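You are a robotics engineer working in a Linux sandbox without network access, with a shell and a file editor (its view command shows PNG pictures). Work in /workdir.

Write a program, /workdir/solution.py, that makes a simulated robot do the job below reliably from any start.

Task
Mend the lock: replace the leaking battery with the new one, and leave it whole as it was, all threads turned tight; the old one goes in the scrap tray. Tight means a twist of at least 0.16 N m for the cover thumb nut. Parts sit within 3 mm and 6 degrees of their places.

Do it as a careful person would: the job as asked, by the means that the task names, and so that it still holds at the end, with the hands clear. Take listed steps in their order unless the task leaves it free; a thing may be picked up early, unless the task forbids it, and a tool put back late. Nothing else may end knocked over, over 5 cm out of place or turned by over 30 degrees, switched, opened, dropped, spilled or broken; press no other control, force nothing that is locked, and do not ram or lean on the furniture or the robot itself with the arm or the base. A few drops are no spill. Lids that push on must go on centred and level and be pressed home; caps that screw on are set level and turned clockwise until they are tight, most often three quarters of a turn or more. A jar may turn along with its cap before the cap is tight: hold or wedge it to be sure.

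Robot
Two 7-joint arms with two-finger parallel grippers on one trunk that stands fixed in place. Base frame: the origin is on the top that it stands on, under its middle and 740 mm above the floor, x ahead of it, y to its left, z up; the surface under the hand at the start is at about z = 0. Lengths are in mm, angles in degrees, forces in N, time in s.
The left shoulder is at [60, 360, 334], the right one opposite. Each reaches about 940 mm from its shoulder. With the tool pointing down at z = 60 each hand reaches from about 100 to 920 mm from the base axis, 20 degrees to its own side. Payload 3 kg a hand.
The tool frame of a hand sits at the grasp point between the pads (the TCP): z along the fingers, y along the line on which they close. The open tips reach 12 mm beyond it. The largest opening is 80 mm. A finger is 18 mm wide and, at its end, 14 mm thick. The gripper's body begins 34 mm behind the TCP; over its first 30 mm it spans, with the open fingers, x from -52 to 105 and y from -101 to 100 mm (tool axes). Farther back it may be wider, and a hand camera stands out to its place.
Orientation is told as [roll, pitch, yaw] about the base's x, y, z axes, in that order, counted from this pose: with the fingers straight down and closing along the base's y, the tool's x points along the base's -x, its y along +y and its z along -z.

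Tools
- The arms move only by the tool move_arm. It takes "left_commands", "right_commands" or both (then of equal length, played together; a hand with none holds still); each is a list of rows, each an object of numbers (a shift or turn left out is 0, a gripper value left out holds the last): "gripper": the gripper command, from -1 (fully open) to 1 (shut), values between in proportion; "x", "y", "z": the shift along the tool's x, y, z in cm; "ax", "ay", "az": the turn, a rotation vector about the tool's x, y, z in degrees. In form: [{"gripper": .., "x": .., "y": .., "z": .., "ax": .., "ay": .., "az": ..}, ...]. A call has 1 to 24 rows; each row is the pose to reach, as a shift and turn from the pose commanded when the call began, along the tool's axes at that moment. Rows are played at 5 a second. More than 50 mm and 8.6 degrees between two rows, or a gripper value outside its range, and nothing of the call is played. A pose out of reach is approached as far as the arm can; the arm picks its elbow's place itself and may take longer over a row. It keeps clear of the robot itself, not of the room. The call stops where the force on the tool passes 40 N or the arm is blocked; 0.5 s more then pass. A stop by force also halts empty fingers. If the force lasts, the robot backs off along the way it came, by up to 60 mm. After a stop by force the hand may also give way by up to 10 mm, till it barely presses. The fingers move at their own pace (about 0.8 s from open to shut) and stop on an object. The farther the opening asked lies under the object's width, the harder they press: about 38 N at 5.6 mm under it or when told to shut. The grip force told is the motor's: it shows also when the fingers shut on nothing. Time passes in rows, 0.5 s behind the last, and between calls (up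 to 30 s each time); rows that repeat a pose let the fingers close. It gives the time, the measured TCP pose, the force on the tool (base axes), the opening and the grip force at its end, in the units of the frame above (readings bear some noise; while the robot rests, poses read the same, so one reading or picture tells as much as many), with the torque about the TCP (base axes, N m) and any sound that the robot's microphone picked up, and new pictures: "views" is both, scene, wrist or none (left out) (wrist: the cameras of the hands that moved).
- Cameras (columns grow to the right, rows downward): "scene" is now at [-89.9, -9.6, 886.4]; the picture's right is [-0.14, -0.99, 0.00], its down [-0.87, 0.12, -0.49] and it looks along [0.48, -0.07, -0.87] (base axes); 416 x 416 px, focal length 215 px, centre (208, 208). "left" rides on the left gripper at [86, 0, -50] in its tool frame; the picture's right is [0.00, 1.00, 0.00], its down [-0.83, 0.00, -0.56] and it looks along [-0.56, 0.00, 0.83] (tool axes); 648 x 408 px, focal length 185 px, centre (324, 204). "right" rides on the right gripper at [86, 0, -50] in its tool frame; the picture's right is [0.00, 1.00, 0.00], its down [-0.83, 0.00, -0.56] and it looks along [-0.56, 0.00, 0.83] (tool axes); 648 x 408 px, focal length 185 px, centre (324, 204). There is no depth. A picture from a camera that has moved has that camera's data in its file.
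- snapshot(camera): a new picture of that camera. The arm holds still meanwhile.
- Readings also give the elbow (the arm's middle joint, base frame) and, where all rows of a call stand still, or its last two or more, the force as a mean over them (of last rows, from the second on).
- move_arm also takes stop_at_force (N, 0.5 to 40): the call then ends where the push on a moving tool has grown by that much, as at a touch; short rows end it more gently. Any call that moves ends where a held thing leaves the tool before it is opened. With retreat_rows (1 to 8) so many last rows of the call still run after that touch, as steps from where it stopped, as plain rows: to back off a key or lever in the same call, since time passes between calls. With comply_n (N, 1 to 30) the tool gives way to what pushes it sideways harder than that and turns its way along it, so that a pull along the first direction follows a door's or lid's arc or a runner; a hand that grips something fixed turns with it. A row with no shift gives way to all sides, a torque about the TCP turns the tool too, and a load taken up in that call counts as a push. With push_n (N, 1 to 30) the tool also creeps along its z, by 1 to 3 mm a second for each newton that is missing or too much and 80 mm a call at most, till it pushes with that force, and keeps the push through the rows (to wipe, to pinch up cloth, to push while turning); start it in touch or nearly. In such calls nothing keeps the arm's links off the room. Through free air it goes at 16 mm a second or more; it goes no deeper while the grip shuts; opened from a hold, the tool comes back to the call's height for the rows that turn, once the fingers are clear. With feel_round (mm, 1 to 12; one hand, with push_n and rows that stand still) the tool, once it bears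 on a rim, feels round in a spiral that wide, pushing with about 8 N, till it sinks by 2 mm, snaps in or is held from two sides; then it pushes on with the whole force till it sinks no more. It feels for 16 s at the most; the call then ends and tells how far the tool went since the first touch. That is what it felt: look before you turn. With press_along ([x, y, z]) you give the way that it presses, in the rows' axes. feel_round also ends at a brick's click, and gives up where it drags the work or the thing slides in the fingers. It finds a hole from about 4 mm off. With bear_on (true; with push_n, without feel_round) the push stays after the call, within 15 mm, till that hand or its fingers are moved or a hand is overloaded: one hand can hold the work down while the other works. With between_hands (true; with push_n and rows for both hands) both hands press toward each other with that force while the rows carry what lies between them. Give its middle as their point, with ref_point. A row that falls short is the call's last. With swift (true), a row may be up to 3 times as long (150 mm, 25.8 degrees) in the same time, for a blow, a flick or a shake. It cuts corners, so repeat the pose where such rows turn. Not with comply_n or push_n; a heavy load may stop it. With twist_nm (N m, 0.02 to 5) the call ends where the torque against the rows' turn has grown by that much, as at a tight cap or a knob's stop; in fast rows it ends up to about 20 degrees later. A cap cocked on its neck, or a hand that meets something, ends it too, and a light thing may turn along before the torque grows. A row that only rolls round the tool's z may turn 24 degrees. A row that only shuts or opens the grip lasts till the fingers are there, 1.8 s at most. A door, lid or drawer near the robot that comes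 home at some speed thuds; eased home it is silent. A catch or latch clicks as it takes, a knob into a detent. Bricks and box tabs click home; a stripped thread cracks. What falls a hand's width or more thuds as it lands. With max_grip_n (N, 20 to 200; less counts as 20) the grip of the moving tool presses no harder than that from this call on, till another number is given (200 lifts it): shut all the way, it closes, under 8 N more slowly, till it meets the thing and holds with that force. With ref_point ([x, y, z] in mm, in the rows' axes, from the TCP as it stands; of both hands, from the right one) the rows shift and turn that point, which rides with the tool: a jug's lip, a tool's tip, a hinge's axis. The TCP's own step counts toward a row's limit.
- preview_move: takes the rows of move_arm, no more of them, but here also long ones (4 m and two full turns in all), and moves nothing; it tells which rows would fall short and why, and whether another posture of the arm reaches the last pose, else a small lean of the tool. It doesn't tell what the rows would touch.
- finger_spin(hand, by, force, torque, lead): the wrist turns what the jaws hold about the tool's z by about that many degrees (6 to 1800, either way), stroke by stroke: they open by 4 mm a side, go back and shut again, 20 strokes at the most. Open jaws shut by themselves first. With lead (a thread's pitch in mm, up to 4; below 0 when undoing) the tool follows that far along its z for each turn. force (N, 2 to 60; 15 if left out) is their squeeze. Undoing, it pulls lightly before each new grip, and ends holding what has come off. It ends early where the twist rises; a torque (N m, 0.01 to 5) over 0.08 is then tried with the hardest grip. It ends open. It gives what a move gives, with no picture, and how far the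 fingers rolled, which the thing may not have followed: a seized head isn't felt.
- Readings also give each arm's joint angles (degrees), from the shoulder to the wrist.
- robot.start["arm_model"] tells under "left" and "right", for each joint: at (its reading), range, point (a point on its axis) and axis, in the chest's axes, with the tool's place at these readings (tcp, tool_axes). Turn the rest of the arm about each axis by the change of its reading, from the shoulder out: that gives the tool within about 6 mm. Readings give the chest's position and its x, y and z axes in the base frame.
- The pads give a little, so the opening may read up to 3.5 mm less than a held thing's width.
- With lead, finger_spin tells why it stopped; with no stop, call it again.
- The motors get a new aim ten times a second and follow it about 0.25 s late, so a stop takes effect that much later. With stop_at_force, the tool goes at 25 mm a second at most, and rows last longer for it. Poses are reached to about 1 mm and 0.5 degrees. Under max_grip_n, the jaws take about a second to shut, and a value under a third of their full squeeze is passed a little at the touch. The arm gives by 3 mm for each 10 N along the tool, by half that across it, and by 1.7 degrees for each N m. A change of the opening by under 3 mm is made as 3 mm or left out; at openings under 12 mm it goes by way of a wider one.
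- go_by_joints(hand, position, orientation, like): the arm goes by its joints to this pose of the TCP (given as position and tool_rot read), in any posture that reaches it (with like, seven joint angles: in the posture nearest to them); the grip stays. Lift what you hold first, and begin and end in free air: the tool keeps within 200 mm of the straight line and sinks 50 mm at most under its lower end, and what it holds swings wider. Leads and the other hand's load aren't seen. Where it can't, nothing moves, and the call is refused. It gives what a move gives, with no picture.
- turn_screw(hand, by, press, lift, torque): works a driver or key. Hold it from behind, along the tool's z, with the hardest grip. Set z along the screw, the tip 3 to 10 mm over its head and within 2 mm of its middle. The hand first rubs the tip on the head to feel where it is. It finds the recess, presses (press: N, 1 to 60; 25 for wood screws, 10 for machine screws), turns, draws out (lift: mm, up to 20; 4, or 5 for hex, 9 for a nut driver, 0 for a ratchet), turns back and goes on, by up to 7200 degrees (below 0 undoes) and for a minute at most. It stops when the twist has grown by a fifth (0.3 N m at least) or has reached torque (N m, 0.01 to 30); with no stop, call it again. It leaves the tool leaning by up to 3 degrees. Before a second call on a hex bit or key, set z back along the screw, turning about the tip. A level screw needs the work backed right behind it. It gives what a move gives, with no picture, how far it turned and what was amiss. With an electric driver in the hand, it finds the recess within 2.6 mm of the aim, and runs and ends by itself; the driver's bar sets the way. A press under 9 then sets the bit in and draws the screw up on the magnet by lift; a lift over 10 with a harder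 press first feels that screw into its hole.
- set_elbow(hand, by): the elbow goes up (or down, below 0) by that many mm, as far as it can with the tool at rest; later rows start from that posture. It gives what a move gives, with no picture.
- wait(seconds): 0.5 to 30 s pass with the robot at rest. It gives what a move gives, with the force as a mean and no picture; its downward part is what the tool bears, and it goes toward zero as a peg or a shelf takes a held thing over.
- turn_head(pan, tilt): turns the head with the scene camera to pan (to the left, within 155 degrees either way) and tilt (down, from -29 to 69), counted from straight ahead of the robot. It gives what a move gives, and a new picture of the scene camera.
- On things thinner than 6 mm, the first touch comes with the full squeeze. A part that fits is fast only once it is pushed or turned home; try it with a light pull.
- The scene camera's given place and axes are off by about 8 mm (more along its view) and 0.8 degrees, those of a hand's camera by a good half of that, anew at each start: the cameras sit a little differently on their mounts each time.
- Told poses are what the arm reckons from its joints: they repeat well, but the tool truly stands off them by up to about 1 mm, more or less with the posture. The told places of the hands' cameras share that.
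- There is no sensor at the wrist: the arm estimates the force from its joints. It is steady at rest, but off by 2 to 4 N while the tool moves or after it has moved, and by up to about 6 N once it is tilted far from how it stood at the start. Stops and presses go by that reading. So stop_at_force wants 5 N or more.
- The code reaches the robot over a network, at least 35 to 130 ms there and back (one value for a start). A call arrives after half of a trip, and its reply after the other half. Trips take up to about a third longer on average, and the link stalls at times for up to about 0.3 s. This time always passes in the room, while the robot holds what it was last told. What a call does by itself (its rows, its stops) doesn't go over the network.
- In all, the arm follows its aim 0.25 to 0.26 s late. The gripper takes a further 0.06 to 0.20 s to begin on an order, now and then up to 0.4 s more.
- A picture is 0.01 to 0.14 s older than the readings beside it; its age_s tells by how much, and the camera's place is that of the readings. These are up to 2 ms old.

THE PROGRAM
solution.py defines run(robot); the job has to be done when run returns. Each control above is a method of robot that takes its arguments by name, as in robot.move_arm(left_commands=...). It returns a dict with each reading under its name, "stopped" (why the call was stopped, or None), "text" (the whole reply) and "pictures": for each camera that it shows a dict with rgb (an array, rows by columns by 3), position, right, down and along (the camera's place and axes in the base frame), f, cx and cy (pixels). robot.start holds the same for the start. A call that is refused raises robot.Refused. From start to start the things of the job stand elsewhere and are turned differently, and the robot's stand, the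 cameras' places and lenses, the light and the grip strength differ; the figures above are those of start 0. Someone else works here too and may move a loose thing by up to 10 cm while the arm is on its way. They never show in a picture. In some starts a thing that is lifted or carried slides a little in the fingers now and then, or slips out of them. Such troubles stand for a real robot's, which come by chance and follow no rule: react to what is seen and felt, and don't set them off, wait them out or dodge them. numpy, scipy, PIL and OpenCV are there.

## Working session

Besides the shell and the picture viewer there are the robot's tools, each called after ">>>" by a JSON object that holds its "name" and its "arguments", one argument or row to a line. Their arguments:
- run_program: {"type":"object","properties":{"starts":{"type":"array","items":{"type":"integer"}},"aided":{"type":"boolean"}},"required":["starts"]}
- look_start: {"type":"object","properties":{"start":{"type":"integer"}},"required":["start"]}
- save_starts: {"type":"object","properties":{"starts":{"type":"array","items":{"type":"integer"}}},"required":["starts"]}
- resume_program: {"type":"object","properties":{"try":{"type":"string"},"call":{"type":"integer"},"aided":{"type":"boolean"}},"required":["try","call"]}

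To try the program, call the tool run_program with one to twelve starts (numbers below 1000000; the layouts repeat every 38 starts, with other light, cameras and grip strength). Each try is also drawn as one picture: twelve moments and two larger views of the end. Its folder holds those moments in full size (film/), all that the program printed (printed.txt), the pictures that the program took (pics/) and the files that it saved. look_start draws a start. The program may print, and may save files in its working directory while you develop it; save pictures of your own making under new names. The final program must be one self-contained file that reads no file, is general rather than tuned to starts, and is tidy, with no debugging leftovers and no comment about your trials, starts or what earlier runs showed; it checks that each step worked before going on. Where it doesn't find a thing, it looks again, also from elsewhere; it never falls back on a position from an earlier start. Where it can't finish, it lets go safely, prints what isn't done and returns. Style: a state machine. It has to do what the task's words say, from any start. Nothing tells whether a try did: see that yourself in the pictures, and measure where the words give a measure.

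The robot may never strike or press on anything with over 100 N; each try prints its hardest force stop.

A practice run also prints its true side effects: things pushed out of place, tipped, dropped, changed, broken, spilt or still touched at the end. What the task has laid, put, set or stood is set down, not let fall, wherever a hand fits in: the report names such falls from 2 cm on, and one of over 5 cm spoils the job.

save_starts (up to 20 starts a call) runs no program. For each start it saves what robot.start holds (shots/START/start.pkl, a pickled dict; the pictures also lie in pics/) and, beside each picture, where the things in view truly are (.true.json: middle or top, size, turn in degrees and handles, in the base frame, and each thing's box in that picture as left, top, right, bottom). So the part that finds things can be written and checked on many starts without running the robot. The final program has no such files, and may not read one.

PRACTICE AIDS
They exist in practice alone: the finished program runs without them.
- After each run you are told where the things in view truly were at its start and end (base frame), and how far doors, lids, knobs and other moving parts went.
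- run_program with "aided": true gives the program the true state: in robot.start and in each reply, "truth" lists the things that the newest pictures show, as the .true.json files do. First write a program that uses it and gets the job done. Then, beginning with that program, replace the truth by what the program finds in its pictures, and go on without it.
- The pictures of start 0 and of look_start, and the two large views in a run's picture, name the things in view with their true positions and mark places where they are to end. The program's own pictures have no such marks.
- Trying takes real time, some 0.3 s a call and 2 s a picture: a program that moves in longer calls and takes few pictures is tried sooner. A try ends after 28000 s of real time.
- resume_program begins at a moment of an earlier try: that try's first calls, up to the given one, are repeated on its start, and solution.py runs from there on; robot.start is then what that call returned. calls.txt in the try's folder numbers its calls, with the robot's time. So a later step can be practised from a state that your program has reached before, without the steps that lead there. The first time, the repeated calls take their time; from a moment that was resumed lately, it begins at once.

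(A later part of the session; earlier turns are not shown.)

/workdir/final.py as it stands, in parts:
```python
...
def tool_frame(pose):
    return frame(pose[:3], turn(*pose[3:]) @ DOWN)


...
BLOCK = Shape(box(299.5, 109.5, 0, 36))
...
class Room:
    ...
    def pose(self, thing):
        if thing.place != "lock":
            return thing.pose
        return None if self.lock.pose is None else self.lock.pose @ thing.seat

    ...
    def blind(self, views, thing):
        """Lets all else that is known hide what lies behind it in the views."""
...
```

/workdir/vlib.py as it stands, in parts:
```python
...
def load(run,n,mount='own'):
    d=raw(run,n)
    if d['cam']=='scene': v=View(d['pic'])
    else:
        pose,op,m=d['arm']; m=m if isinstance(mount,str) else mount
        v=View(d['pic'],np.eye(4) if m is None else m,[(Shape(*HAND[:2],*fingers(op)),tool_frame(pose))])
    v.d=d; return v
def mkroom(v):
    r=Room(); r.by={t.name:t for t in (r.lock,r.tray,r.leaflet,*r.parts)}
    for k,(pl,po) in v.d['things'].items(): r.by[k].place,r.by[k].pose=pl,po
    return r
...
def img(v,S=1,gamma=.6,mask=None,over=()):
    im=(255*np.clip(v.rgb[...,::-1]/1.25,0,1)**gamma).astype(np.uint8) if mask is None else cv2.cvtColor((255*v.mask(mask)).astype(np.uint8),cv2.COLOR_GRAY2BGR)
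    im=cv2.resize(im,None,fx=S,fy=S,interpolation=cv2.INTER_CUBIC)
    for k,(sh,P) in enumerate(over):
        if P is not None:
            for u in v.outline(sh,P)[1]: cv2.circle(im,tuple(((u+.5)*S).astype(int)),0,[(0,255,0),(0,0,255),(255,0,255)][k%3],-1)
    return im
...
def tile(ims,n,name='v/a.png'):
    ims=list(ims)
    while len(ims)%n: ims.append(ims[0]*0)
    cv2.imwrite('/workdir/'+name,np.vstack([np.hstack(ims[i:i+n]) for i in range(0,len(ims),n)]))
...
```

```bash
cd /workdir; cat ed.py lg.sh vlib.py src/x_log.py mkres.py src/x_res.py src/x_stop.py; ls runs | tail -20; ls runs/030* | head -30
```

```text
def edit(p,*pairs):
    s=open(p).read()
    for a,b in pairs:
        assert s.count(a)==1,(p,a,s.count(a))
        s=s.replace(a,b)
    open(p,'w').write(s)
def between(p,a,b,new):
    s=open(p).read(); i=s.index(a); j=s.index(b,i) if b else len(s); open(p,'w').write(s[:i]+new+s[j:])
A,B,C,D,E,F,X=['/workdir/src/'+n+'.py' for n in ('a_geometry','b_things','c_vision','d_arm','e_room','f_job','x_log')]
#!/bin/bash
# usage: lg.sh run from to  : compact log
awk -v a=${2:-0} -v b=${3:-99999} '$1>=a && $1<=b' runs/$1/log.txt | grep -v -E '   goal|heard: pop|GRASP|LIFT|RELEASE' | sed -E 's/ +/ /g; s/ tilt 0$//; s/ 0\.0 y/ y/g; s/ t0\.0//; s/ moved//; s/\(the readings.*//' | cut -c1-${W:-130}
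exec(open('/workdir/final.py').read())
import pickle,glob,time,os
TN={'lever':'door lever','thumb turn':'thumb turn','cover':'lock cover','clamp':'battery clamp','old battery':'leaking battery','new battery':'new battery','near nut':'cover thumb nut','far nut':'cover thumb nut','lock':'door lock','scrap tray':'scrap tray','leaflet':'leaflet'}
def raw(run,n):
    d=pickle.load(open(f'/workdir/runs/{run}/p{n:03d}.pkl','rb')); d['pic']['rgb']=cv2.imdecode(d['png'],1); return d
def load(run,n,mount='own'):
    d=raw(run,n)
    if d['cam']=='scene': v=View(d['pic'])
    else:
        pose,op,m=d['arm']; m=m if isinstance(mount,str) else mount
        v=View(d['pic'],np.eye(4) if m is None else m,[(Shape(*HAND[:2],*fingers(op)),tool_frame(pose))])
    v.d=d; return v
def mkroom(v):
    r=Room(); r.by={t.name:t for t in (r.lock,r.tray,r.leaflet,*r.parts)}
    for k,(pl,po) in v.d['things'].items(): r.by[k].place,r.by[k].pose=pl,po
    return r
def truth(v,name,near=None):
    ts=[t for t in v.d['truth'] or () if t['name']==TN[name]]
    if not ts: return None
    t=ts[0] if near is None else min(ts,key=lambda t:np.linalg.norm(np.array(t['centre'][:2])-near[:2,3]))
    return flat(*t['centre'][:2],t['foot_top_z'][0],t['yaw'])@flat(0,-51.7*(name=='lever'))
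def err(T,P,period=360):
    if T is None or P is None: return 'None'
    d=inverse(T)@P; return '%.1f %.1f %.1f y%.1f t%.0f'%(*d[:3,3],wrap(heading(d),period),tilt(d))
def img(v,S=1,gamma=.6,mask=None,over=()):
    im=(255*np.clip(v.rgb[...,::-1]/1.25,0,1)**gamma).astype(np.uint8) if mask is None else cv2.cvtColor((255*v.mask(mask)).astype(np.uint8),cv2.COLOR_GRAY2BGR)
    im=cv2.resize(im,None,fx=S,fy=S,interpolation=cv2.INTER_CUBIC)
    for k,(sh,P) in enumerate(over):
        if P is not None:
            for u in v.outline(sh,P)[1]: cv2.circle(im,tuple(((u+.5)*S).astype(int)),0,[(0,255,0),(0,0,255),(255,0,255)][k%3],-1)
    return im
def crop(v,im,point,w,h,S=1):
    c=((v.project(np.asarray(point,float))+.5)*S).astype(int); c=np.clip(c,0,v.size*S).astype(int)
    return cv2.copyMakeBorder(im,h,h,w,w,0)[c[1]+h-h//2:c[1]+2*h-h//2,c[0]+w-w//2:c[0]+2*w-w//2].copy()
def tile(ims,n,name='v/a.png'):
    ims=list(ims)
    while len(ims)%n: ims.append(ims[0]*0)
    cv2.imwrite('/workdir/'+name,np.vstack([np.hstack(ims[i:i+n]) for i in range(0,len(ims),n)]))
def pf(F): return 'None' if F is None else '(%.1f %.1f %.1f y%.1f t%.1f)'%(*F[:3,3],heading(F),tilt(F))


# ---- development only
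import pickle as _pk, time as _tm, traceback as _tb, os as _os
_TN = {'lever':'door lever','thumb turn':'thumb turn','cover':'lock cover','clamp':'battery clamp','old battery':'leaking battery','new battery':'new battery','near nut':'cover thumb nut','far nut':'cover thumb nut','lock':'door lock','scrap tray':'scrap tray','leaflet':'leaflet'}
class _Spy:
    def __init__(s, robot):
        s.r, s.start, s.Refused, s.t, s.truth, s.n, s.pics, s.job = robot, robot.start, robot.Refused, 0, None, 0, 0, None
        s.log = open('log.txt', 'w'); s.full = open('full.txt', 'w')
    def say(s, *a): print('%6.1f #%d' % (s.t, s.n), *a, file=s.log, flush=True)
    def __getattr__(s, name):
        def call(**kw):
            s.n += 1
            r = getattr(s.r, name)(**kw); s.t = r.get('t', s.t)
            text = ' | '.join(l for l in r['text'].split('\n') if not l.startswith(('left_', 'right_', 'chest', 'head', 't:', 'stops so far')) and 'joints allow' not in l)
            side = s.job.arm.side if s.job and s.job.arm else 'left'
            rows = kw.get(side + '_commands')
            print(s.n, s.t, name, {k: v for k, v in kw.items() if 'commands' not in k}, len(rows or ()), [r.get(side + '_' + k) for k in ('position', 'tool_rot', 'contact_force', 'opening', 'grasp_force', 'joint angles', 'moment')], text[:330], file=s.full, flush=True)
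            if name != 'preview_move' and ('heard' in text or 'out of reach' in text or (r.get('stopped') and 'as was asked' not in text and 'sank' not in text)): s.say('   !', name, text[:200])
            if r.get('pictures'):
                s.truth = r.get('truth'); s.pics += 1
                cam, p = list(r['pictures'].items())[0]; j = s.job
                _pk.dump(dict(pic={k: v for k, v in p.items() if k != 'rgb'}, png=cv2.imencode('.png', p['rgb'])[1], cam=cam, truth=s.truth, arm=j.arm and (j.arm.pose, j.arm.opening, j.arm.mount), held=j.grip and j.grip.held, part=j.part and j.part.name,
                              things={t.name: (t.place, t.pose) for t in (j.room.lock, j.room.tray, j.room.leaflet, *j.room.parts)}), open('p%03d.pkl' % s.pics, 'wb'))
            return r
        return call
    def err(s, name, pose):
        ts = [t for t in s.truth or () if t['name'] == _TN[name]]
        if not ts or pose is None: return ''
        t = min(ts, key=lambda t: np.linalg.norm(np.array(t['centre'][:2]) - pose[:2, 3]))
        T = flat(*t['centre'][:2], t['foot_top_z'][0], t['yaw']) @ flat(0, -51.7 * (name == 'lever')); d = inverse(T) @ pose
        return 'ERR %.1f %.1f %.1f y%.1f tilt %s' % (*d[:3, 3], wrap(heading(d), 45 if 'nut' in name else 180 if name in ('scrap tray', 'clamp', 'thumb turn', 'old battery') else 360), t['tilt'])
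def _p(F): return 'None' if F is None else '(%.1f %.1f %.1f y%.1f t%.1f)' % (*F[:3, 3], heading(F), tilt(F))
def run(robot):
    spy = _Spy(robot); job = spy.job = Job(spy); room = job.room
    def hook(owner, name, after=None, before=None):
        f = getattr(owner, name)
        def g(*a, **k):
            if before: before(*a, **k)
            t0 = _tm.process_time(); r = f(*a, **k)
            if after: after(r, _tm.process_time() - t0, *a, **k)
            return r
        setattr(owner, name, g)
    def state(name):
        f = getattr(job, name)
        def g():
            if name not in ('plan',): spy.say(name.upper(), (job.sought if name == 'find' else job.part).name if job.part else '', job.arm.side[0] if job.arm else '')
            try: return f()
            except (Trouble, spy.Refused) as e: spy.say('   TROUBLE', e); raise
        setattr(job, name, g)
    for st in State:
        if st is not State.DONE: state(st.name.lower())
    hook(room, 'survey', lambda r, dt, v: spy.say('   survey', *[f'{t.name} {_p(t.pose)} {spy.err(t.name, t.pose)};' for t in (room.lock, room.leaflet, room.tray, room.new)], '%.1fs' % dt))
    hook(room, 'calibrate', lambda r, dt, v, *a: spy.say('   calib p%d' % spy.pics, len(v), _p(r[0]), spy.err('lock', r[0]), 'mount', None if r[1] is None else np.round(r[1][:3, 3], 1), '%.1fs' % dt))
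    hook(room, 'recognise', lambda r, dt, t, v, *a: spy.say('   recog p%d' % spy.pics, len(v), t.name, _p(r), r is not None and round(room.rate(t, v, r), 2), '%.1fs' % dt))
    hook(room, 'settle', lambda r, dt, t, *a: spy.say('   settle', t.name, t.place, 't%.0f' % tilt(t.pose), spy.err(t.name, t.pose)))
    hook(room, 'refit', lambda r, dt, t, *a: spy.say('   refit p%d' % spy.pics, t.name, '%.2f' % r[0], 'moved', _p(inverse(room.pose(t)) @ r[1]), spy.err(t.name, r[1])))
    hook(job, 'see_held', lambda r, dt, v: spy.say('   held p%d %.2f' % (spy.pics, r[0]), 'd %.1f %.1f a%.1f' % tuple(r[1][[0, 2, 4]]), 'op', job.arm.opening, spy.err(job.part.name, tool_frame(job.arm.pose) @ job.grip.held)))
    hook(job, 'choose_grip', lambda r, dt: None if r.square else spy.say('   grip c%.0f' % r.cost, np.round(job.arm.pose_at(room.pose(job.part) @ r.tool)).astype(int).tolist(), 'rest t%.0f' % tilt(r.rest)))
    hook(room, 'glance', lambda r, dt, *a: r and spy.say('   GLANCE p%d' % spy.pics, [(t.name, _p(t.pose), spy.err(t.name, t.pose)) for t in (room.tray, *room.parts) if t.place == 'astray']))
    hook(room, 'hindrance', lambda r, dt, *a: r and spy.say('   IN WAY', r.name))
    hook(job, 'line_up', lambda r, dt, *a: spy.say('   goal', np.round(r, 1).tolist()))
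    for arm in job.arms:
        hook(arm, 'touch', lambda r, dt, g, *a, arm=arm, **k: r and spy.say('   touch z%.1f' % arm.pose[2]))
        hook(arm, 'feel', lambda r, dt, w, arm=arm: spy.say('   FEEL', np.round(arm.pose[:3], 1).tolist()))
        hook(arm, 'roll_range', lambda r, dt: spy.say('   range %.0f' % (r[1] - r[0])))
    try:
        if 'RESUME' in globals(): RESUME(job)
        job.run()
    except Exception: spy.say(_tb.format_exc()); raise
    finally: print('t', spy.t, 'calls', spy.n, 'pics', spy.pics)
import sys,pickle,numpy as np
d=pickle.load(open(f'runs/{sys.argv[1]}/p{int(sys.argv[2]):03d}.pkl','rb'))
L=lambda a:None if a is None else np.round(a,5).tolist()
open('src/x_res.py','w').write(f'''
STATE={ {k:(pl,L(po)) for k,(pl,po) in d['things'].items()} }
MOUNT={d['cam']!r},{L(d['arm'][2])}
def restore(job):
    room=job.room; room.by={{t.name:t for t in (room.lock,room.tray,room.leaflet,*room.parts)}}
    for k,(pl,po) in STATE.items():
        t=room.by[k]; t.place,t.pose=pl,None if po is None else np.array(po)
        if t in room.parts: t.fast=pl=='lock' and STATE['old battery'][0]=='tray'
    job.arm=[a for a in job.arms if a.side==MOUNT[0]][0]; job.arm.mount=np.array(MOUNT[1])
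    job.survey=lambda: State.PLAN
RESUME=restore
''')

STATE={'lock': ('table', [[0.39288, 0.91959, 0.0, 340.66415], [-0.91959, 0.39288, -0.0, -98.84465], [-0.0, 0.0, 1.0, 0.0], [0.0, 0.0, 0.0, 1.0]]), 'scrap tray': ('table', [[-0.38314, -0.92369, 0.0, 262.11618], [0.92369, -0.38314, 0.0, 176.54649], [0.0, 0.0, 1.0, 0.0], [0.0, 0.0, 0.0, 1.0]]), 'leaflet': ('astray', [[0.0349, 0.99939, -0.0, 613.99513], [-0.99939, 0.0349, 0.0, -149.7208], [0.0, -0.0, 1.0, -0.0], [0.0, 0.0, 0.0, 1.0]]), 'lever': ('table', [[0.6828, 0.7306, 0.0, 516.33914], [-0.7306, 0.6828, 0.0, 375.72778], [0.0, 0.0, 1.0, 0.0], [0.0, 0.0, 0.0, 1.0]]), 'thumb turn': ('astray', [[0.98061, -0.19594, -0.0024, 433.23378], [0.19595, 0.98061, 0.00308, 341.65656], [0.00175, -0.00349, 0.99999, 14.20011], [0.0, 0.0, 0.0, 1.0]]), 'far nut': ('lock', [[0.39074, 0.9205, 0.0, 386.50398], [-0.9205, 0.39074, 0.0, -204.83113], [0.0, 0.0, 1.0, 73.0], [0.0, 0.0, 0.0, 1.0]]), 'near nut': ('lock', [[0.39719, 0.91774, 0.0, 294.7728], [-0.91774, 0.39719, 0.0, 7.78571], [0.0, 0.0, 1.0, 73.0], [0.0, 0.0, 0.0, 1.0]]), 'cover': ('lock', [[0.39405, 0.91909, 0.0, 342.09959], [-0.91909, 0.39405, 0.0, -99.11215], [0.0, 0.0, 1.0, 37.0], [0.0, 0.0, 0.0, 1.0]]), 'clamp': ('lock', [[0.39356, 0.9193, 0.0, 332.79812], [-0.9193, 0.39356, 0.0, -78.56748], [0.0, 0.0, 1.0, 58.0], [0.0, 0.0, 0.0, 1.0]]), 'old battery': ('tray', [[0.38509, 0.92288, 0.00094, 262.50505], [-0.92288, 0.38508, 0.00228, 175.92165], [0.00175, -0.00175, 1.0, 3.79906], [0.0, 0.0, 0.0, 1.0]]), 'new battery': ('lock', [[0.39513, 0.91862, 0.0, 322.14409], [-0.91862, 0.39513, 0.0, -55.82], [0.0, 0.0, 1.0, 41.0], [0.0, 0.0, 0.0, 1.0]])}
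MOUNT='left',[[0.99998, -0.00482, -0.00274, 2.81664], [0.00483, 0.99998, 0.0034, 2.76573], [0.00272, -0.00342, 0.99999, 8.98875], [0.0, 0.0, 0.0, 1.0]]
def restore(job):
    room=job.room; room.by={t.name:t for t in (room.lock,room.tray,room.leaflet,*room.parts)}
    for k,(pl,po) in STATE.items():
        t=room.by[k]; t.place,t.pose=pl,None if po is None else np.array(po)
        if t in room.parts: t.fast=pl=='lock' and STATE['old battery'][0]=='tray'
    job.arm=[a for a in job.arms if a.side==MOUNT[0]][0]; job.arm.mount=np.array(MOUNT[1])
    job.survey=lambda: State.PLAN
RESUME=restore

def RESUME(job):
    restore(job); rec=job.recover
    job.recover=lambda: rec() if job.counts['troubles',job.part,job.target]<2 else State.DONE
022_start22
023_start22
024_start22
025_start7
026_start24
027_start24
028_start24
029_start9
030_start10
030_start11
030_start18
030_start21
030_start23
030_start25
030_start27
030_start28
030_start33
030_start35
030_start5
030_start8
runs/030_start10:
calls.txt
film
film.png
full.txt
log.txt
p001.pkl
p002.pkl
p003.pkl
p004.pkl
p005.pkl
p006.pkl
p007.pkl
p008.pkl
p009.pkl
p010.pkl
p011.pkl
p012.pkl
p013.pkl
p014.pkl
p015.pkl
p016.pkl
p017.pkl
p018.pkl
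p019.pkl
p020.pkl
p021.pkl
p022.pkl
p023.pkl
p024.pkl
```

```bash
cd /workdir; for s in 8 5 11; do echo "=== $s"; grep -n -E 'TROUBLE|GLANCE|IN WAY|!' runs/030_start$s/log.txt | grep -v 'heard: pop' | cut -c1-170 | head -20; done; echo; grep -B6 -A12 'not between' runs/030_start8/log.txt | cut -c1-150 | head -90
```

```text
=== 8
22: 119.7 #86    ! move_arm heard: thud | stopped in row 17 (left hand): the held thing left the tool; the commanded pose is now the measured one
23: 119.7 #86    TROUBLE it slipped out of the fingers
50: 206.1 #145    TROUBLE it is not between the fingers as it should be
64: 266.9 #183    TROUBLE it is not between the fingers as it should be
150: 676.7 #390    TROUBLE it is not between the fingers as it should be
276:1155.5 #689    ! move_arm heard: snap
292:1183.7 #710    ! move_arm heard: snap
=== 5
129: 509.5 #278    TROUBLE the new battery is not where it should be
236: 925.1 #539    ! move_arm heard: snap
252: 966.6 #562    ! move_arm heard: snap
=== 11
16:  91.3 #80    TROUBLE the left arm can't reach it
210: 832.1 #520    ! move_arm heard: snap
220: 858.9 #541    ! move_arm stopped in row 9 (left hand): the held thing left the tool; the commanded pose is now the measured one
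221: 858.9 #541    TROUBLE it slipped out of the fingers
240: 927.7 #585    ! move_arm heard: snap

 200.9 #141    refit p26 lock 0.79 moved (-0.2 0.1 0.0 y-0.0 t0.0) ERR 1.0 0.7 0.0 y-0.1 tilt 0
 200.9 #141    refit p26 lever 0.83 moved (-0.3 0.9 0.0 y-0.1 t0.0) ERR 0.7 2.1 0.0 y-0.2 tilt 0
 200.9 #141 GRASP lever l
 206.1 #144    ! move_arm heard: pop
 206.1 #144 LIFT lever l
 206.1 #145    held p27 0.40 d -0.0 0.2 a-0.2 op 22.8 ERR 0.4 1.1 0.0 y-0.4 tilt 0
 206.1 #145    TROUBLE it is not between the fingers as it should be
 206.1 #145 RECOVER lever l
 217.8 #151 FIND lock l
 232.0 #165    recog p30 3 lock (206.1 -91.4 0.0 y-118.1 t0.0) 0.89 7.0s
 232.0 #165    settle lock table t0 ERR 1.2 0.8 0.0 y-0.1 tilt 0
 232.0 #165 FIND lever l
 248.8 #176    recog p33 3 lever (192.9 -113.8 73.9 y-118.1 t2.3) 0.76 11.0s
 248.8 #176    settle lever lock t2 ERR 1.6 -0.8 2.9 y-0.1 tilt 2
 248.8 #176 REACH lever l
 261.5 #179    refit p34 lock 0.85 moved (0.3 0.2 0.0 y0.0 t0.0) ERR 1.5 1.0 0.0 y-0.0 tilt 0
 261.5 #179    refit p34 lever 0.72 moved (-0.2 0.1 0.0 y0.2 t0.0) ERR 1.8 0.7 3.0 y0.2 tilt 2
 261.5 #179 GRASP lever l
 266.9 #182 LIFT lever l
 266.9 #183    held p35 0.17 d 0.6 -0.9 a2.2 op 22.8 ERR -0.4 0.6 3.0 y-0.1 tilt 2
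 266.9 #183    TROUBLE it is not between the fingers as it should be
 266.9 #183 RECOVER lever l
 271.2 #186 FIND lock l
 280.6 #197    recog p38 3 lock (205.9 -91.5 0.0 y-118.1 t0.0) 0.87 8.0s
 280.6 #197    settle lock table t0 ERR 1.3 0.6 0.0 y-0.1 tilt 0
 280.6 #197 FIND lever l
 298.3 #208    recog p41 3 lever (192.8 -113.9 74.0 y-118.1 t2.2) 0.77 10.5s
 298.3 #208    settle lever lock t2 ERR 0.9 -1.3 3.0 y-0.1 tilt 2
 298.3 #208 REACH lever l
 316.7 #213    refit p42 lock 0.77 moved (-0.5 0.3 0.0 y-0.0 t0.0) ERR 0.8 0.9 0.0 y-0.1 tilt 0
 316.7 #213    refit p42 lever 0.87 moved (-0.1 0.2 0.0 y-0.2 t0.0) ERR 0.2 0.2 3.0 y-0.3 tilt 2
 316.7 #213 GRASP lever l
 322.3 #216 LIFT lever l
--
 670.7 #386    refit p62 lever 0.79 moved (0.9 -1.9 0.0 y1.1 t0.0) ERR 1.6 -2.3 0.0 y0.3 tilt 0
 670.7 #386    refit p62 lock 0.92 moved (0.9 -0.2 0.0 y-0.0 t0.0) ERR 2.9 0.1 0.0 y-0.6 tilt 0
 670.7 #386    refit p62 clamp 1.00 moved (-2.1 -0.5 0.0 y-0.3 t0.0) ERR 0.7 0.1 -0.0 y-0.9 tilt 0
 670.7 #386 GRASP clamp l
 676.7 #389 LIFT clamp l
 676.7 #390    held p63 0.34 d -0.0 1.7 a0.0 op 49.1 ERR 3.0 -0.0 0.1 y-0.6 tilt 0
 676.7 #390    TROUBLE it is not between the fingers as it should be
 676.7 #390 RECOVER clamp l
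 680.5 #393 FIND lock l
 692.5 #405    recog p66 3 lock (202.9 -91.3 0.0 y-117.6 t0.0) 0.85 4.2s
 692.5 #405    settle lock table t0 ERR 1.2 0.6 0.0 y-0.6 tilt 0
 692.5 #405 FIND clamp l
 706.4 #416    recog p69 3 clamp (213.0 -70.6 56.9 y-117.7 t3.2) 0.99 5.8s
 706.4 #416    settle clamp lock t3 ERR 0.6 0.3 -1.1 y-0.7 tilt 0
 706.4 #416 REACH clamp l
 716.2 #420    refit p70 lever 0.79 moved (0.8 -1.6 0.0 y1.1 t0.0) ERR 1.5 -2.1 0.0 y0.3 tilt 0
 716.2 #420    refit p70 lock 0.91 moved (1.2 -0.5 0.0 y-0.0 t0.0) ERR 2.4 0.1 0.0 y-0.6 tilt 0
 716.2 #420    refit p70 clamp 1.00 moved (-1.8 -0.4 0.0 y0.1 t0.0) ERR 0.4 0.0 0.0 y-0.5 tilt 0
 716.2 #420 GRASP clamp l
```

```bash
cd /workdir; cat > q10.py <<'E'
from vlib import *
ims=[]
for n in (27,35,62,63):
    v=load('030_start8',n); r=mkroom(v); part=r.by[v.d['part']]
    P=tool_frame(v.d['arm'][0])@v.d['held'] if n!=62 else r.pose(part)
    r.blind([v],part)
    ims.append(img(v,1,over=[(part.shape,P),(BLOCK,r.lock.pose)]))
tile(ims,2)
E
python3 q10.py; head -12 runs/030_start8/log.txt | cut -c1-220
```

```text
   0.0 #0 SURVEY  
   8.5 #5    survey lock (214.0 -80.0 0.0 y-120.0 t0.0) ERR -12.6 2.4 0.0 y-2.0 tilt 0; leaflet (614.0 -24.6 0.0 y-94.0 t0.0) ; scrap tray (312.0 186.0 0.0 y112.2 t0.0) ; new battery (320.0 -375.0 0.0 y172.2 t0.0) ERR -2
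  12.0 #6 FIND lock l
  26.3 #20    calib p4 3 (205.9 -91.5 0.0 y-118.1 t0.0) ERR 1.4 0.7 0.0 y-0.1 tilt 0 mount [ 4.4 -2.4  5.4] 3.9s
  26.3 #20    settle lock table t0 ERR 1.4 0.7 0.0 y-0.1 tilt 0
  26.3 #20 FIND scrap tray l
  41.8 #33    recog p7 3 scrap tray (306.0 177.8 0.0 y111.4 t0.0) 0.86 2.9s
  41.8 #33    settle scrap tray table t0 ERR 0.2 -0.1 0.0 y-0.6 tilt 0
  54.9 #39 FIND lock r
  67.7 #53    calib p10 3 (204.6 -91.4 0.0 y-117.5 t0.0) ERR 1.9 -0.5 0.0 y0.5 tilt 0 mount [  0.9  -4.4 -11.9] 3.3s
  67.7 #53    settle lock table t0 ERR 1.9 -0.5 0.0 y0.5 tilt 0
  67.7 #53 FIND new battery r
```

View /workdir/v/a.png

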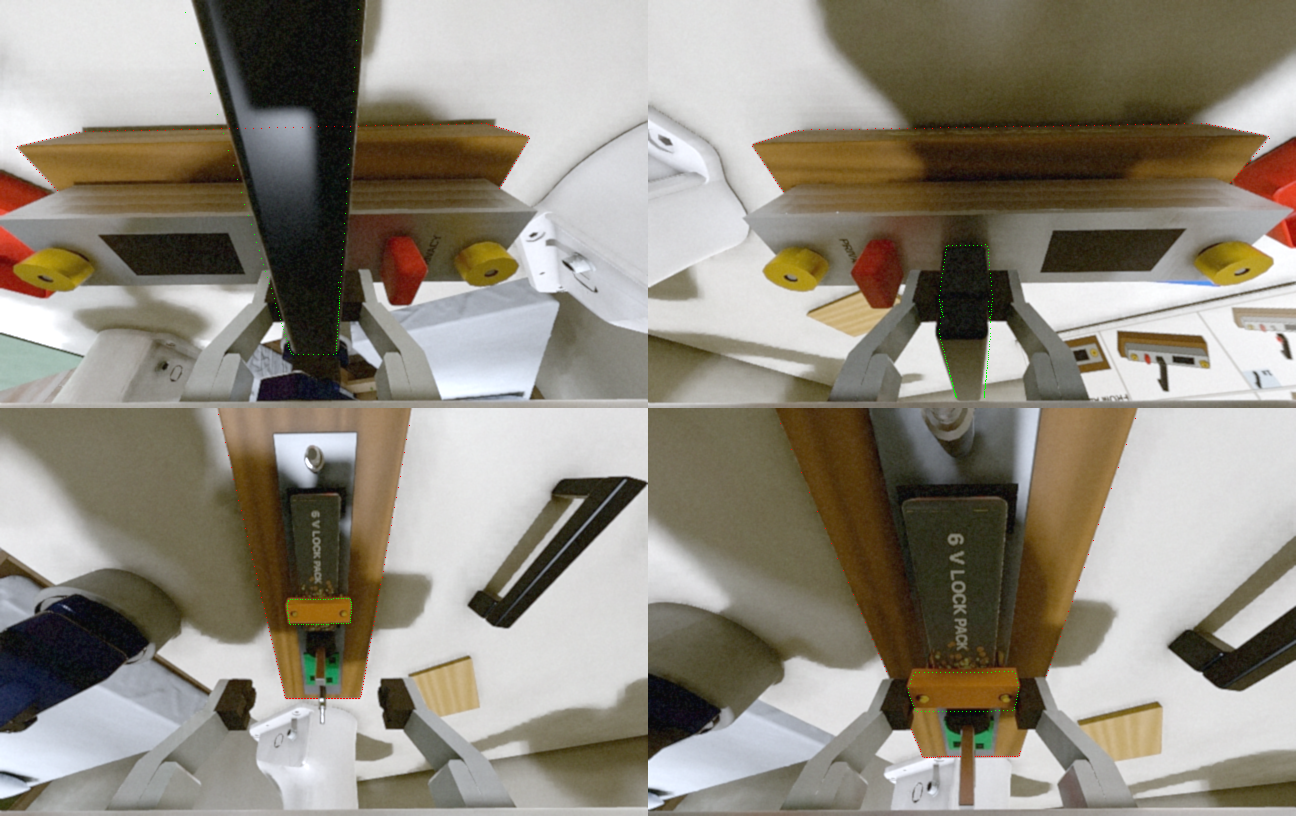

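```bash
cd /workdir; for d in runs/030_start*; do echo -n "$d: "; awk '/SEAT/{p=$4" "$5} /refit .* lock/{e=$0} /FEEL/{sub(/.*ERR/,"",e); printf "[%s|%s] ", p, e}' $d/log.txt; echo; done; echo; W=150 ./lg.sh 030_start5 480 560; W=150 ./lg.sh 030_start11 60 130
```

```text
runs/030_start10: [lever l| -1.2 -1.2 0.0 y-0.0 tilt 0] 
runs/030_start11: [new battery| -0.6 0.4 0.0 y0.5 tilt 0] 
runs/030_start18: 
runs/030_start21: 
runs/030_start23: [clamp l| 2.0 -0.4 0.0 y0.5 tilt 0] [thumb turn| -0.0 -0.7 0.0 y0.7 tilt 0] 
runs/030_start25: [thumb turn| -1.0 0.9 0.0 y-0.5 tilt 0] 
runs/030_start27: [clamp l| 2.5 -0.7 0.0 y0.4 tilt 0] 
runs/030_start28: [new battery| -0.1 -0.1 0.0 y0.0 tilt 0] [clamp l| 3.7 -0.1 0.0 y0.0 tilt 0] [near nut| 1.3 0.2 0.0 y-0.0 tilt 0] [lever l| 0.1 -0.1 0.0 y0.1 tilt 0] 
runs/030_start33: 
runs/030_start35: [new battery| -1.4 0.7 0.0 y-0.5 tilt 0] [near nut| -0.7 0.6 0.0 y-0.4 tilt 0] [far nut| -1.8 1.2 0.0 y-0.4 tilt 0] 
runs/030_start5: [clamp l| 3.0 0.0 0.0 y-0.1 tilt 0] [thumb turn| 1.1 -1.4 0.0 y-0.1 tilt 0] [lever l| 0.8 -1.2 0.0 y-0.1 tilt 0] 
runs/030_start8: [clamp l| 3.9 -0.1 0.0 y-0.5 tilt 0] [cover l| 2.6 0.0 0.0 y-0.6 tilt 0] [near nut| 1.5 -0.6 0.0 y-0.5 tilt 0] [far nut| 2.1 0.7 0.0 y-0.3 tilt 0] [thumb turn| 0.7 0.7 0.0 y-0.6 tilt 0] [lever l| 0.5 1.1 0.0 y-0.6 tilt 0] 

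 484.1 #260 refit p42 lock 0.98 (-1.1 -0.1 y-0.0) ERR 0.9 -0.0 y-0.2
 484.1 #260 refit p42 old battery 0.75 (0.3 0.0 y-0.1) ERR 0.7 -0.3 -0.0 y-0.2
 490.2 #264 held p43 0.74 d -1.1 0.0 a-0.4 op 29.4 ERR 0.6 -0.7 0.1 y-0.2
 492.4 #265 DISCARD old battery l
 496.7 #269 refit p44 scrap tray 0.97 (-0.1 -0.8 y0.0) ERR 1.0 -0.4 y0.3
 496.7 #269 held p44 0.81 d 0.2 0.4 a-0.5 op 29.4 ERR 2.4 -0.1 -0.4 y0.1
 502.1 #271 touch z20.3
 505.3 #274 refit p45 scrap tray 0.86 (-0.6 0.1 y0.0) ERR 1.6 -0.5 y0.3
 505.3 #274 refit p45 old battery 0.88 (-1.1 -0.1 y0.1) ERR 0.4 -0.5 -0.1 y0.2
 505.3 #274 REACH new battery l
 509.5 #278 refit p46 new battery 0.00 (0.8 -1.7 y-0.8) ERR -75.8 -17.7 y0.2
 509.5 #278 TROUBLE the new battery is not where it should be
 509.5 #278 RECOVER new battery l
 513.6 #281 FIND lock l
 527.2 #293 recog p49 3 lock (247.6 -140.8 y-98.1) 0.95 4.9s
 527.2 #293 settle lock table t0 ERR 0.8 -0.2 y-0.1
 539.3 #296 FIND new battery l
 550.8 #308 recog p52 3 new battery (653.4 405.7 -0.4 y-10.6 t1.3) 0.98 7.4s
 550.8 #308 settle new battery table t0 ERR 0.6 -1.2 y-0.6
 550.8 #308 REACH new battery l
 550.8 #309 grip c79 [634, 409, 16, 0, 0, -11] rest t0
 63.3 #49 calib p10 3 (241.8 -52.7 y-131.3) ERR -0.7 0.4 y0.7 tilt 0 mount [ 1.5 -4.2 0.8] 4.1s
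 63.3 #49 settle lock table t0 ERR -0.7 0.4 y0.7
 63.3 #49 FIND new battery r
 78.3 #61 recog p13 3 new battery (275.2 -409.1 7.5 y173.3 t1.1) 0.97 6.0s
 78.3 #61 settle new battery loose t1 ERR -0.2 0.1 -0.5 y0.3
 91.3 #65 REACH new battery l
 91.3 #80 TROUBLE the left arm can't reach it
 91.3 #80 RECOVER new battery l
 95.5 #83 FIND lock l
 109.6 #97 recog p16 3 lock (241.1 -52.7 y-131.5) 0.89 7.0s
 109.6 #97 settle lock table t0 ERR -0.3 -0.1 y0.5
 129.5 #102 REACH new battery r
 129.5 #103 grip c70 [275, -409, 27, 1, 30, -7] rest t0
```

```bash
cd /workdir; grep -n -E 'TROUBLE|!' runs/030_start27/log.txt | grep -v 'heard: pop' | cut -c1-200 | head -20; awk '$1>=395 && $1<=470' runs/030_start27/full.txt | grep -v preview | cut -c1-260 | grep -n -E 'stopped' | head
```

```text
171: 549.7 #338    ! move_arm stopped in row 7 (left hand): the force on the tool passed its limit at 40 N (the readings are from after the stop); the commanded pose is now the measured one
175: 588.0 #349    ! move_arm stopped in row 10 (left hand): the force on the tool passed its limit at 40 N (the readings are from after the stop); the commanded pose is now the measured one
176: 590.0 #351    ! move_arm stopped in row 3 (left hand): the force on the tool passed its limit at 40 N (the readings are from after the stop); the commanded pose is now the measured one
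177: 592.0 #353    ! move_arm stopped in row 4 (left hand): the force on the tool passed its limit at 40 N (the readings are from after the stop); the commanded pose is now the measured one
178: 592.0 #353    TROUBLE the turning stopped: stopped in row 4 (left hand): the force on the tool passed its limit at 40 N (the readings are from after the stop); the commanded pose is now the measu
198: 747.0 #417    ! move_arm stopped in row 12 (left hand): the force on the tool passed its limit at 40 N (the readings are from after the stop); the commanded pose is now the measured one
199: 749.0 #419    ! move_arm stopped in row 4 (left hand): the force on the tool passed its limit at 40 N (the readings are from after the stop); the commanded pose is now the measured one
200: 779.8 #441    ! move_arm stopped in row 1 (left hand): the force on the tool passed its limit at 40 N (the readings are from after the stop); the commanded pose is now the measured one
230: 922.9 #536    ! move_arm heard: snap
245: 959.6 #562    ! move_arm heard: snap
11:406 708.1 move_arm {'stop_at_force': 8.0} 7 [[205.9, -3.3, 93.2], [0.0, -0.1, -102.1], [0.2, 2.2, 1.9], 22.6, 33.9, [11.4, 8.8, 51.9, 156.9, -21.6, 18.8, -18.6], [0.0, -0.17, 0.1]] stopped in row 7 (left hand): the force on the tool changed by as much as was a
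20:417 747.0 move_arm {} 23 [[205.6, -2.7, 89.2], [-0.1, 0.1, 163.0], [0.3, 3.1, 3.8], 22.6, 28.3, [-3.5, 16.1, 63.2, 155.1, -40.7, 22.6, -99.7], [-0.03, 0.04, 0.08]] stopped in row 12 (left hand): the force on the tool passed its limit at 40 N (the readings are 
22:419 749.0 move_arm {} 15 [[205.2, -1.4, 90.5], [0.0, -0.1, 153.8], [0.0, 0.0, -4.1], 22.7, 29.5, [-6.4, 17.0, 65.6, 155.2, -42.2, 23.3, -108.1], [0.03, -0.09, 0.11]] stopped in row 4 (left hand): the force on the tool passed its limit at 40 N (the readings are
44:441 779.8 move_arm {} 1 [[204.2, -0.4, 85.3], [-0.1, 0.1, 149.4], [-0.4, 0.3, 1.5], 22.7, 26.9, [-3.9, 17.6, 62.8, 155.1, -44.5, 22.8, -110.6], [0.07, -0.36, 0.06]] stopped in row 1 (left hand): the force on the tool passed its limit at 40 N (the readings are 
```

```bash
cd /workdir; cat > fl.py <<'E'
import sys,re
run,a,b=sys.argv[1],int(sys.argv[2]),int(sys.argv[3])
for l in open(f'runs/{run}/full.txt'):
    w=l.split()
    if not w[0].isdigit() or not a<=int(w[0])<=b or w[2] in('preview_move','snapshot'): continue
    m=re.match(r'(\d+) (\S+) (\w+) (\{.*?\}) (\d+) (\[\[.*?\]\]) ?(.*)',l)
    if not m: print(l[:150]); continue
    v=eval(m[6]); f=lambda x:' '.join('%.0f'%y for y in x)
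    print(m[1],m[2],m[3][:4],m[5],'|',' '.join('%.1f'%y for y in v[0]),'|',f(v[1]),'| F',f(v[2]),'| o',v[3],'| J',f(v[5]),'| M',v[6][2],m[7][:50] if m[7] else '')
E
python3 fl.py 030_start27 325 356; echo; python3 fl.py 030_start27 400 452;  W=150 ./lg.sh 030_start27 520 800
```

```text
325 533.7 move 1 | 573.3 347.1 84.2 | 0 -0 -36 | F 1 1 2 | o 35.8 | J -27 23 26 134 -22 27 -20 | M 0.14 
327 535.1 move 3 | 572.4 347.1 49.8 | -0 -0 -36 | F -0 2 1 | o 35.8 | J -24 28 22 133 -26 23 -17 | M 0.11 
328 537.7 move 10 | 573.2 346.6 14.7 | 0 -0 -36 | F 0 1 1 | o 35.8 | J -22 33 19 131 -31 20 -13 | M 0.25 
329 538.9 move 1 | 573.2 346.6 14.6 | 0 -0 -36 | F 0 1 1 | o 23.8 | J -22 33 19 131 -31 20 -13 | M 0.25 
331 540.1 move 2 | 572.9 346.3 23.7 | 0 -0 -36 | F -0 1 -0 | o 23.8 | J -23 32 20 131 -30 21 -14 | M 0.11 
334 543.4 move 12 | 413.3 149.0 57.8 | 0 -0 -65 | F -0 -0 1 | o 23.8 | J -8 18 32 151 -35 16 -9 | M 0.1 
335 546.4 move 12 | 205.9 -4.9 112.1 | 0 -0 -101 | F 0 0 0 | o 23.8 | J -7 5 72 157 -14 21 -23 | M 0.2 
337 547.7 move 1 | 206.3 -5.1 112.5 | 0 -0 -101 | F 1 0 1 | o 23.8 | J -7 5 72 157 -14 21 -23 | M 0.15 
338 549.7 move 7 | 205.9 -4.5 93.3 | 0 0 -102 | F 0 2 2 | o 23.5 | J 4 11 58 156 -29 20 -13 | M -0.02 stopped in row 7 (left hand): the force on the too
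341 550.6 move 1 | 205.9 -4.5 93.3 | 0 0 -102 | F -0 2 2 | o 23.5 | J 4 11 58 156 -29 20 -13 | M -0.06 
342 551.4 move 1 | 205.9 -4.5 93.3 | 0 0 -102 | F -0 2 2 | o 23.5 | J 4 11 58 156 -29 20 -13 | M -0.06 
343 555.9 move 19 | 206.4 -5.0 93.0 | -0 -0 0 | F -0 0 1 | o 31.7 | J 26 7 39 157 -14 18 79 | M 0.11 
344 561.7 move 23 | 206.0 -4.6 92.7 | 0 -0 0 | F -0 0 0 | o 31.7 | J 26 7 39 157 -14 18 79 | M 0.12 
345 567.5 move 23 | 206.4 -4.7 92.0 | 0 0 0 | F 1 1 0 | o 31.7 | J 27 7 38 157 -14 18 78 | M 0.0 
346 573.5 move 23 | 206.1 -5.1 91.5 | 0 0 1 | F 0 -0 2 | o 31.7 | J 27 7 38 157 -14 18 79 | M 0.23 
347 579.3 move 23 | 206.2 -4.9 90.7 | 0 0 0 | F -0 0 0 | o 31.7 | J 28 7 37 157 -14 18 79 | M 0.08 
348 585.1 move 23 | 206.3 -4.6 90.2 | 0 -0 1 | F -1 1 0 | o 31.7 | J 28 7 36 157 -15 18 79 | M 0.06 
349 588.0 move 23 | 205.5 -3.7 89.2 | -0 0 -170 | F -1 2 3 | o 22.6 | J -6 18 65 154 -45 24 -69 | M 0.07 stopped in row 10 (left hand): the force on the to
350 588.8 move 1 | 205.5 -3.8 89.2 | -0 0 -170 | F -3 5 2 | o 22.6 | J -6 18 65 154 -45 24 -69 | M 0.09 
351 590.0 move 16 | 205.7 -3.6 89.2 | -0 0 -179 | F 1 -1 0 | o 22.6 | J -8 20 66 154 -47 25 -78 | M 0.25 stopped in row 3 (left hand): the force on the too
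352 590.7 move 1 | 205.7 -3.6 89.3 | -0 0 -179 | F -0 5 2 | o 22.6 | J -8 20 66 154 -47 25 -78 | M 0.2 
353 592.0 move 15 | 205.7 -3.4 89.2 | -0 0 158 | F -1 2 0 | o 22.6 | J -11 23 69 154 -53 28 -97 | M -0.05 stopped in row 4 (left hand): the force on the too
354 593.1 wait 0 | 205.7 -3.4 89.2 | -0 0 158 | F -1 3 3 | o 22.6 | J -11 23 69 154 -53 28 -97 | M -0.07 
355 594.0 move 1 | 205.7 -3.4 89.1 | -0 0 158 | F -0 1 0 | o 35.5 | J -11 23 69 154 -53 28 -97 | M -0.1 
356 595.6 move 5 | 205.8 -3.4 159.9 | -0 0 158 | F 0 1 0 | o 35.5 | J -40 27 102 155 -44 40 -103 | M 0.18 

401 703.0 move 2 | 205.2 -3.7 112.6 | -0 -0 -129 | F -0 1 -0 | o 22.6 | J 3 3 64 158 -6 21 -57 | M 0.06 
403 704.8 move 6 | 205.1 -3.3 112.5 | 0 -0 -102 | F -1 2 2 | o 22.6 | J 6 2 61 158 -5 21 -30 | M 0.17 
405 706.0 move 1 | 205.1 -3.3 112.5 | 0 -0 -102 | F -1 2 2 | o 22.6 | J 6 2 61 158 -5 21 -30 | M 0.17 
406 708.1 move 7 | 205.9 -3.3 93.2 | 0 -0 -102 | F 0 2 2 | o 22.6 | J 11 9 52 157 -22 19 -19 | M 0.1 stopped in row 7 (left hand): the force on the too
409 709.0 move 1 | 205.9 -3.3 93.2 | 0 -0 -102 | F 0 2 2 | o 22.6 | J 11 9 52 157 -22 19 -19 | M 0.12 
410 709.8 move 1 | 205.9 -3.3 93.2 | 0 -0 -102 | F 0 2 2 | o 22.6 | J 11 9 52 157 -22 19 -19 | M 0.12 
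411 714.4 move 19 | 205.7 -2.8 93.1 | 0 0 0 | F 1 1 1 | o 31.5 | J 31 6 35 158 -12 18 76 | M 0.14 
412 720.3 move 23 | 205.6 -2.8 92.8 | 0 0 0 | F -2 2 1 | o 31.7 | J 32 6 34 157 -11 18 76 | M 0.12 
413 726.2 move 23 | 206.2 -3.4 92.3 | -0 0 0 | F -1 -0 1 | o 31.7 | J 32 6 34 157 -11 18 76 | M 0.01 
414 732.0 move 23 | 206.3 -3.1 91.5 | -0 0 0 | F 0 2 1 | o 31.7 | J 33 6 33 157 -11 18 76 | M 0.13 
415 737.7 move 23 | 206.0 -3.1 90.9 | -0 0 0 | F -0 0 1 | o 31.7 | J 34 6 32 157 -11 17 76 | M 0.04 
416 743.8 move 23 | 206.1 -2.9 90.1 | -0 0 -0 | F 1 -0 1 | o 31.7 | J 34 7 32 157 -11 17 76 | M 0.28 
417 747.0 move 23 | 205.6 -2.7 89.2 | -0 0 163 | F 0 3 4 | o 22.6 | J -4 16 63 155 -41 23 -100 | M 0.08 stopped in row 12 (left hand): the force on the to
418 747.8 move 1 | 205.6 -2.7 89.2 | -0 0 163 | F 0 3 4 | o 22.6 | J -4 16 63 155 -41 23 -100 | M 0.06 
419 749.0 move 15 | 205.2 -1.4 90.5 | 0 -0 154 | F 0 0 -4 | o 22.7 | J -6 17 66 155 -42 23 -108 | M 0.11 stopped in row 4 (left hand): the force on the too
420 750.3 move 1 | 205.0 -0.3 88.4 | -0 0 154 | F -3 12 7 | o 22.7 | J -6 17 64 155 -43 23 -107 | M 0.09 
421 753.9 move 14 | 206.1 -2.6 88.6 | -0 -0 0 | F -0 1 2 | o 31.8 | J 36 7 30 158 -13 17 78 | M 0.08 
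422 759.6 move 23 | 206.2 -2.6 87.9 | 0 -0 0 | F 1 0 2 | o 30.9 | J 36 7 29 157 -13 17 77 | M 0.13 
423 762.6 move 10 | 203.8 0.3 86.9 | -0 0 158 | F -5 14 7 | o 22.7 | J -3 16 62 155 -42 22 -104 | M 0.24 
424 763.4 move 1 | 204.0 0.6 86.8 | -0 -0 143 | F -6 12 6 | o 22.7 | J -6 18 65 155 -45 24 -116 | M 0.31 
425 766.6 move 12 | 206.0 -2.8 87.3 | 0 -0 0 | F 0 1 1 | o 31.7 | J 37 7 28 157 -13 17 78 | M 0.12 
426 767.5 move 1 | 206.0 -0.4 86.5 | 0 -0 -0 | F 1 7 3 | o 23.4 | J 37 7 28 158 -13 17 77 | M 0.14 
427 768.4 move 1 | 206.2 -0.7 86.3 | 0 -0 -15 | F 1 8 3 | o 22.7 | J 34 7 31 158 -14 17 62 | M 0.17 
428 769.2 move 1 | 206.2 -1.1 86.5 | 0 -0 -30 | F 2 6 2 | o 22.7 | J 32 8 33 158 -15 17 48 | M 0.07 
429 770.0 move 1 | 206.0 -1.4 86.4 | 0 -0 -45 | F 1 6 2 | o 22.7 | J 30 8 35 157 -16 17 34 | M 0.14 
430 770.8 move 1 | 205.7 -1.6 86.4 | 0 -0 -60 | F 1 6 0 | o 22.7 | J 27 8 37 157 -18 17 20 | M 0.11 
431 771.9 move 1 | 205.3 -1.8 86.2 | 0 0 -75 | F -2 4 1 | o 22.7 | J 25 8 39 157 -19 17 6 | M 0.01 
432 772.6 move 1 | 204.9 -1.8 86.2 | 0 0 -90 | F -3 5 0 | o 22.7 | J 22 9 41 157 -20 17 -8 | M -0.02 
433 773.4 move 1 | 204.5 -1.5 86.3 | 0 0 -105 | F -3 5 1 | o 22.7 | J 20 9 44 157 -22 18 -21 | M 0.17 
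434 774.4 move 1 | 204.2 -1.3 86.2 | 0 0 -120 | F -4 5 1 | o 22.7 | J 14 10 48 157 -26 18 -33 | M 0.13 
435 775.1 move 1 | 203.9 -1.3 86.1 | 0 0 -136 | F -5 5 2 | o 22.7 | J 11 11 51 157 -28 19 -47 | M 0.13 
436 775.9 move 1 | 203.7 -1.0 86.0 | -0 0 -151 | F -5 8 1 | o 22.7 | J 8 12 54 156 -31 19 -60 | M 0.24 
437 776.7 move 1 | 203.5 -0.8 86.0 | -0 0 -165 | F -4 7 1 | o 22.7 | J 5 13 56 156 -34 20 -73 | M 0.14 
438 777.5 move 1 | 203.5 -0.4 86.0 | -0 0 180 | F -4 9 1 | o 22.7 | J 2 14 58 156 -37 21 -85 | M 0.17 
439 778.3 move 1 | 203.7 -0.0 85.8 | -0 0 165 | F -5 12 1 | o 22.7 | J -1 16 61 156 -40 22 -98 | M 0.16 
440 779.1 move 1 | 204.1 -0.3 85.3 | -0 0 150 | F -7 16 12 | o 22.9 | J -4 18 63 155 -44 23 -110 | M 0.15 
441 779.8 move 1 | 204.2 -0.4 85.3 | -0 0 149 | F -0 0 2 | o 22.7 | J -4 18 63 155 -44 23 -111 | M 0.06 stopped in row 1 (left hand): the force on the too
442 782.9 move 12 | 204.1 0.1 85.6 | -0 0 0 | F 0 1 1 | o 31.8 | J 37 7 28 158 -12 16 77 | M 0.01 
443 784.1 move 1 | 204.0 -0.6 85.7 | -0 0 0 | F 0 2 2 | o 24.0 | J 37 7 29 158 -12 16 76 | M 0.02 
444 784.9 move 1 | 204.1 -0.4 85.7 | -0 0 -15 | F 0 4 4 | o 24.0 | J 34 7 31 158 -13 16 62 | M 0.15 
445 785.7 move 1 | 204.2 -0.2 85.7 | -0 0 -30 | F 0 2 2 | o 24.0 | J 32 8 33 158 -14 16 48 | M 0.06 
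446 786.5 move 1 | 204.3 -0.0 85.6 | -0 0 -45 | F -0 3 1 | o 24.0 | J 30 8 35 158 -15 17 34 | M 0.25 
447 787.3 move 1 | 204.6 -0.1 85.7 | 0 0 -60 | F 1 2 1 | o 24.3 | J 27 8 37 157 -16 17 20 | M 0.25 
448 788.1 move 1 | 204.7 -0.0 85.7 | 0 0 -75 | F 4 1 2 | o 23.2 | J 25 8 39 157 -18 17 6 | M 0.0 
449 788.9 move 1 | 205.1 0.8 85.9 | 0 0 -89 | F 5 4 2 | o 23.0 | J 22 9 41 157 -20 17 -7 | M 0.37 
450 789.7 move 1 | 205.1 -0.4 85.6 | 0 0 -105 | F 4 2 0 | o 24.3 | J 20 9 43 157 -22 18 -21 | M 0.27 
451 790.5 move 1 | 204.9 -0.8 85.7 | 0 0 -120 | F 4 0 2 | o 24.0 | J 17 10 46 157 -24 18 -35 | M 0.35 
452 791.2 move 1 | 204.6 -0.8 85.9 | 0 0 -135 | F 4 -1 4 | o 23.0 | J 12 11 51 157 -28 19 -46 | M 0.37 
 524.2 #317 touch z67.9
 524.2 #317 FASTEN cover l
 526.8 #320 refit p57 lock 0.99 (0.5 -0.0 y-0.0) ERR 0.1 -0.6 y0.4
 526.8 #320 refit p57 cover 0.98 (-0.1 0.4 y-0.3) ERR -0.1 -0.2 y0.1
 526.8 #320 REACH near nut l
 533.7 #326 refit p58 near nut 1.00 (0.0 0.0 y0.0) ERR -0.4 0.5 y-8.6
 538.9 #330 held p59 0.87 d 0.0 0.2 a-0.0 op 23.8 ERR -0.0 0.6 -0.1 y-9.4
 540.1 #331 SEAT near nut l
 546.4 #336 refit p60 lock 0.65 (-0.1 -0.0 y-0.1) ERR -0.0 -0.6 y0.3
 546.4 #336 held p60 0.82 d 0.0 -0.3 a0.0 op 23.8 ERR -0.1 -0.1 -0.6 y-9.3
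 549.7 #338 ! move_arm stopped in row 7 (left hand): the force on the tool passed its limit at 40 N 
 549.7 #338 touch z93.3
 549.7 #338 FASTEN near nut l
 549.7 #340 range 225
 588.0 #349 ! move_arm stopped in row 10 (left hand): the force on the tool passed its limit at 40 N 
 590.0 #351 ! move_arm stopped in row 3 (left hand): the force on the tool passed its limit at 40 N 
 592.0 #353 ! move_arm stopped in row 4 (left hand): the force on the tool passed its limit at 40 N 
 592.0 #353 TROUBLE the turning stopped: stopped in row 4 (left hand): the force on the tool passed its limit at 40 N 
 592.0 #353 RECOVER near nut l
 603.4 #359 FIND lock l
 617.8 #373 recog p63 3 lock (269.0 -100.3 y-56.7) 0.8 5.4s
 617.8 #373 settle lock table t0 ERR -0.2 -1.0 y0.3
 617.8 #373 REACH near nut l
 628.7 #378 refit p64 lock 0.86 (0.4 0.0 y-0.1) ERR 0.1 -1.0 y0.3
 628.7 #378 refit p64 near nut 0.96 (0.8 -1.0 y0.0) ERR 0.9 -0.8 -2.0 y-11.7
 636.0 #383 UNSCREW near nut l
 636.0 #385 range 225
 701.7 #400 held p65 1.00 d -0.0 0.0 a0.0 op 22.6 ERR -0.0 -0.3 -0.2 y21.9
 703.0 #401 SEAT near nut l
 704.8 #404 refit p66 lock 0.66 (-0.3 0.3 y-0.0) ERR -0.1 -0.7 y0.2
 704.8 #404 held p66 0.96 d 0.0 0.6 a-0.0 op 22.6 ERR 0.2 0.3 0.4 y22.0
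 708.1 #406 touch z93.2
 708.1 #406 FASTEN near nut l
 708.1 #408 range 225
 747.0 #417 ! move_arm stopped in row 12 (left hand): the force on the tool passed its limit at 40 N 
 749.0 #419 ! move_arm stopped in row 4 (left hand): the force on the tool passed its limit at 40 N 
 779.8 #441 ! move_arm stopped in row 1 (left hand): the force on the tool passed its limit at 40 N 
 794.6 #456 refit p67 lock 0.91 (-3.2 -0.5 y-0.1) ERR -0.5 -0.6 y0.2
 794.6 #456 refit p67 near nut 0.88 (-0.0 0.3 y0.0) ERR 1.1 0.1 -0.0 y8.2
```

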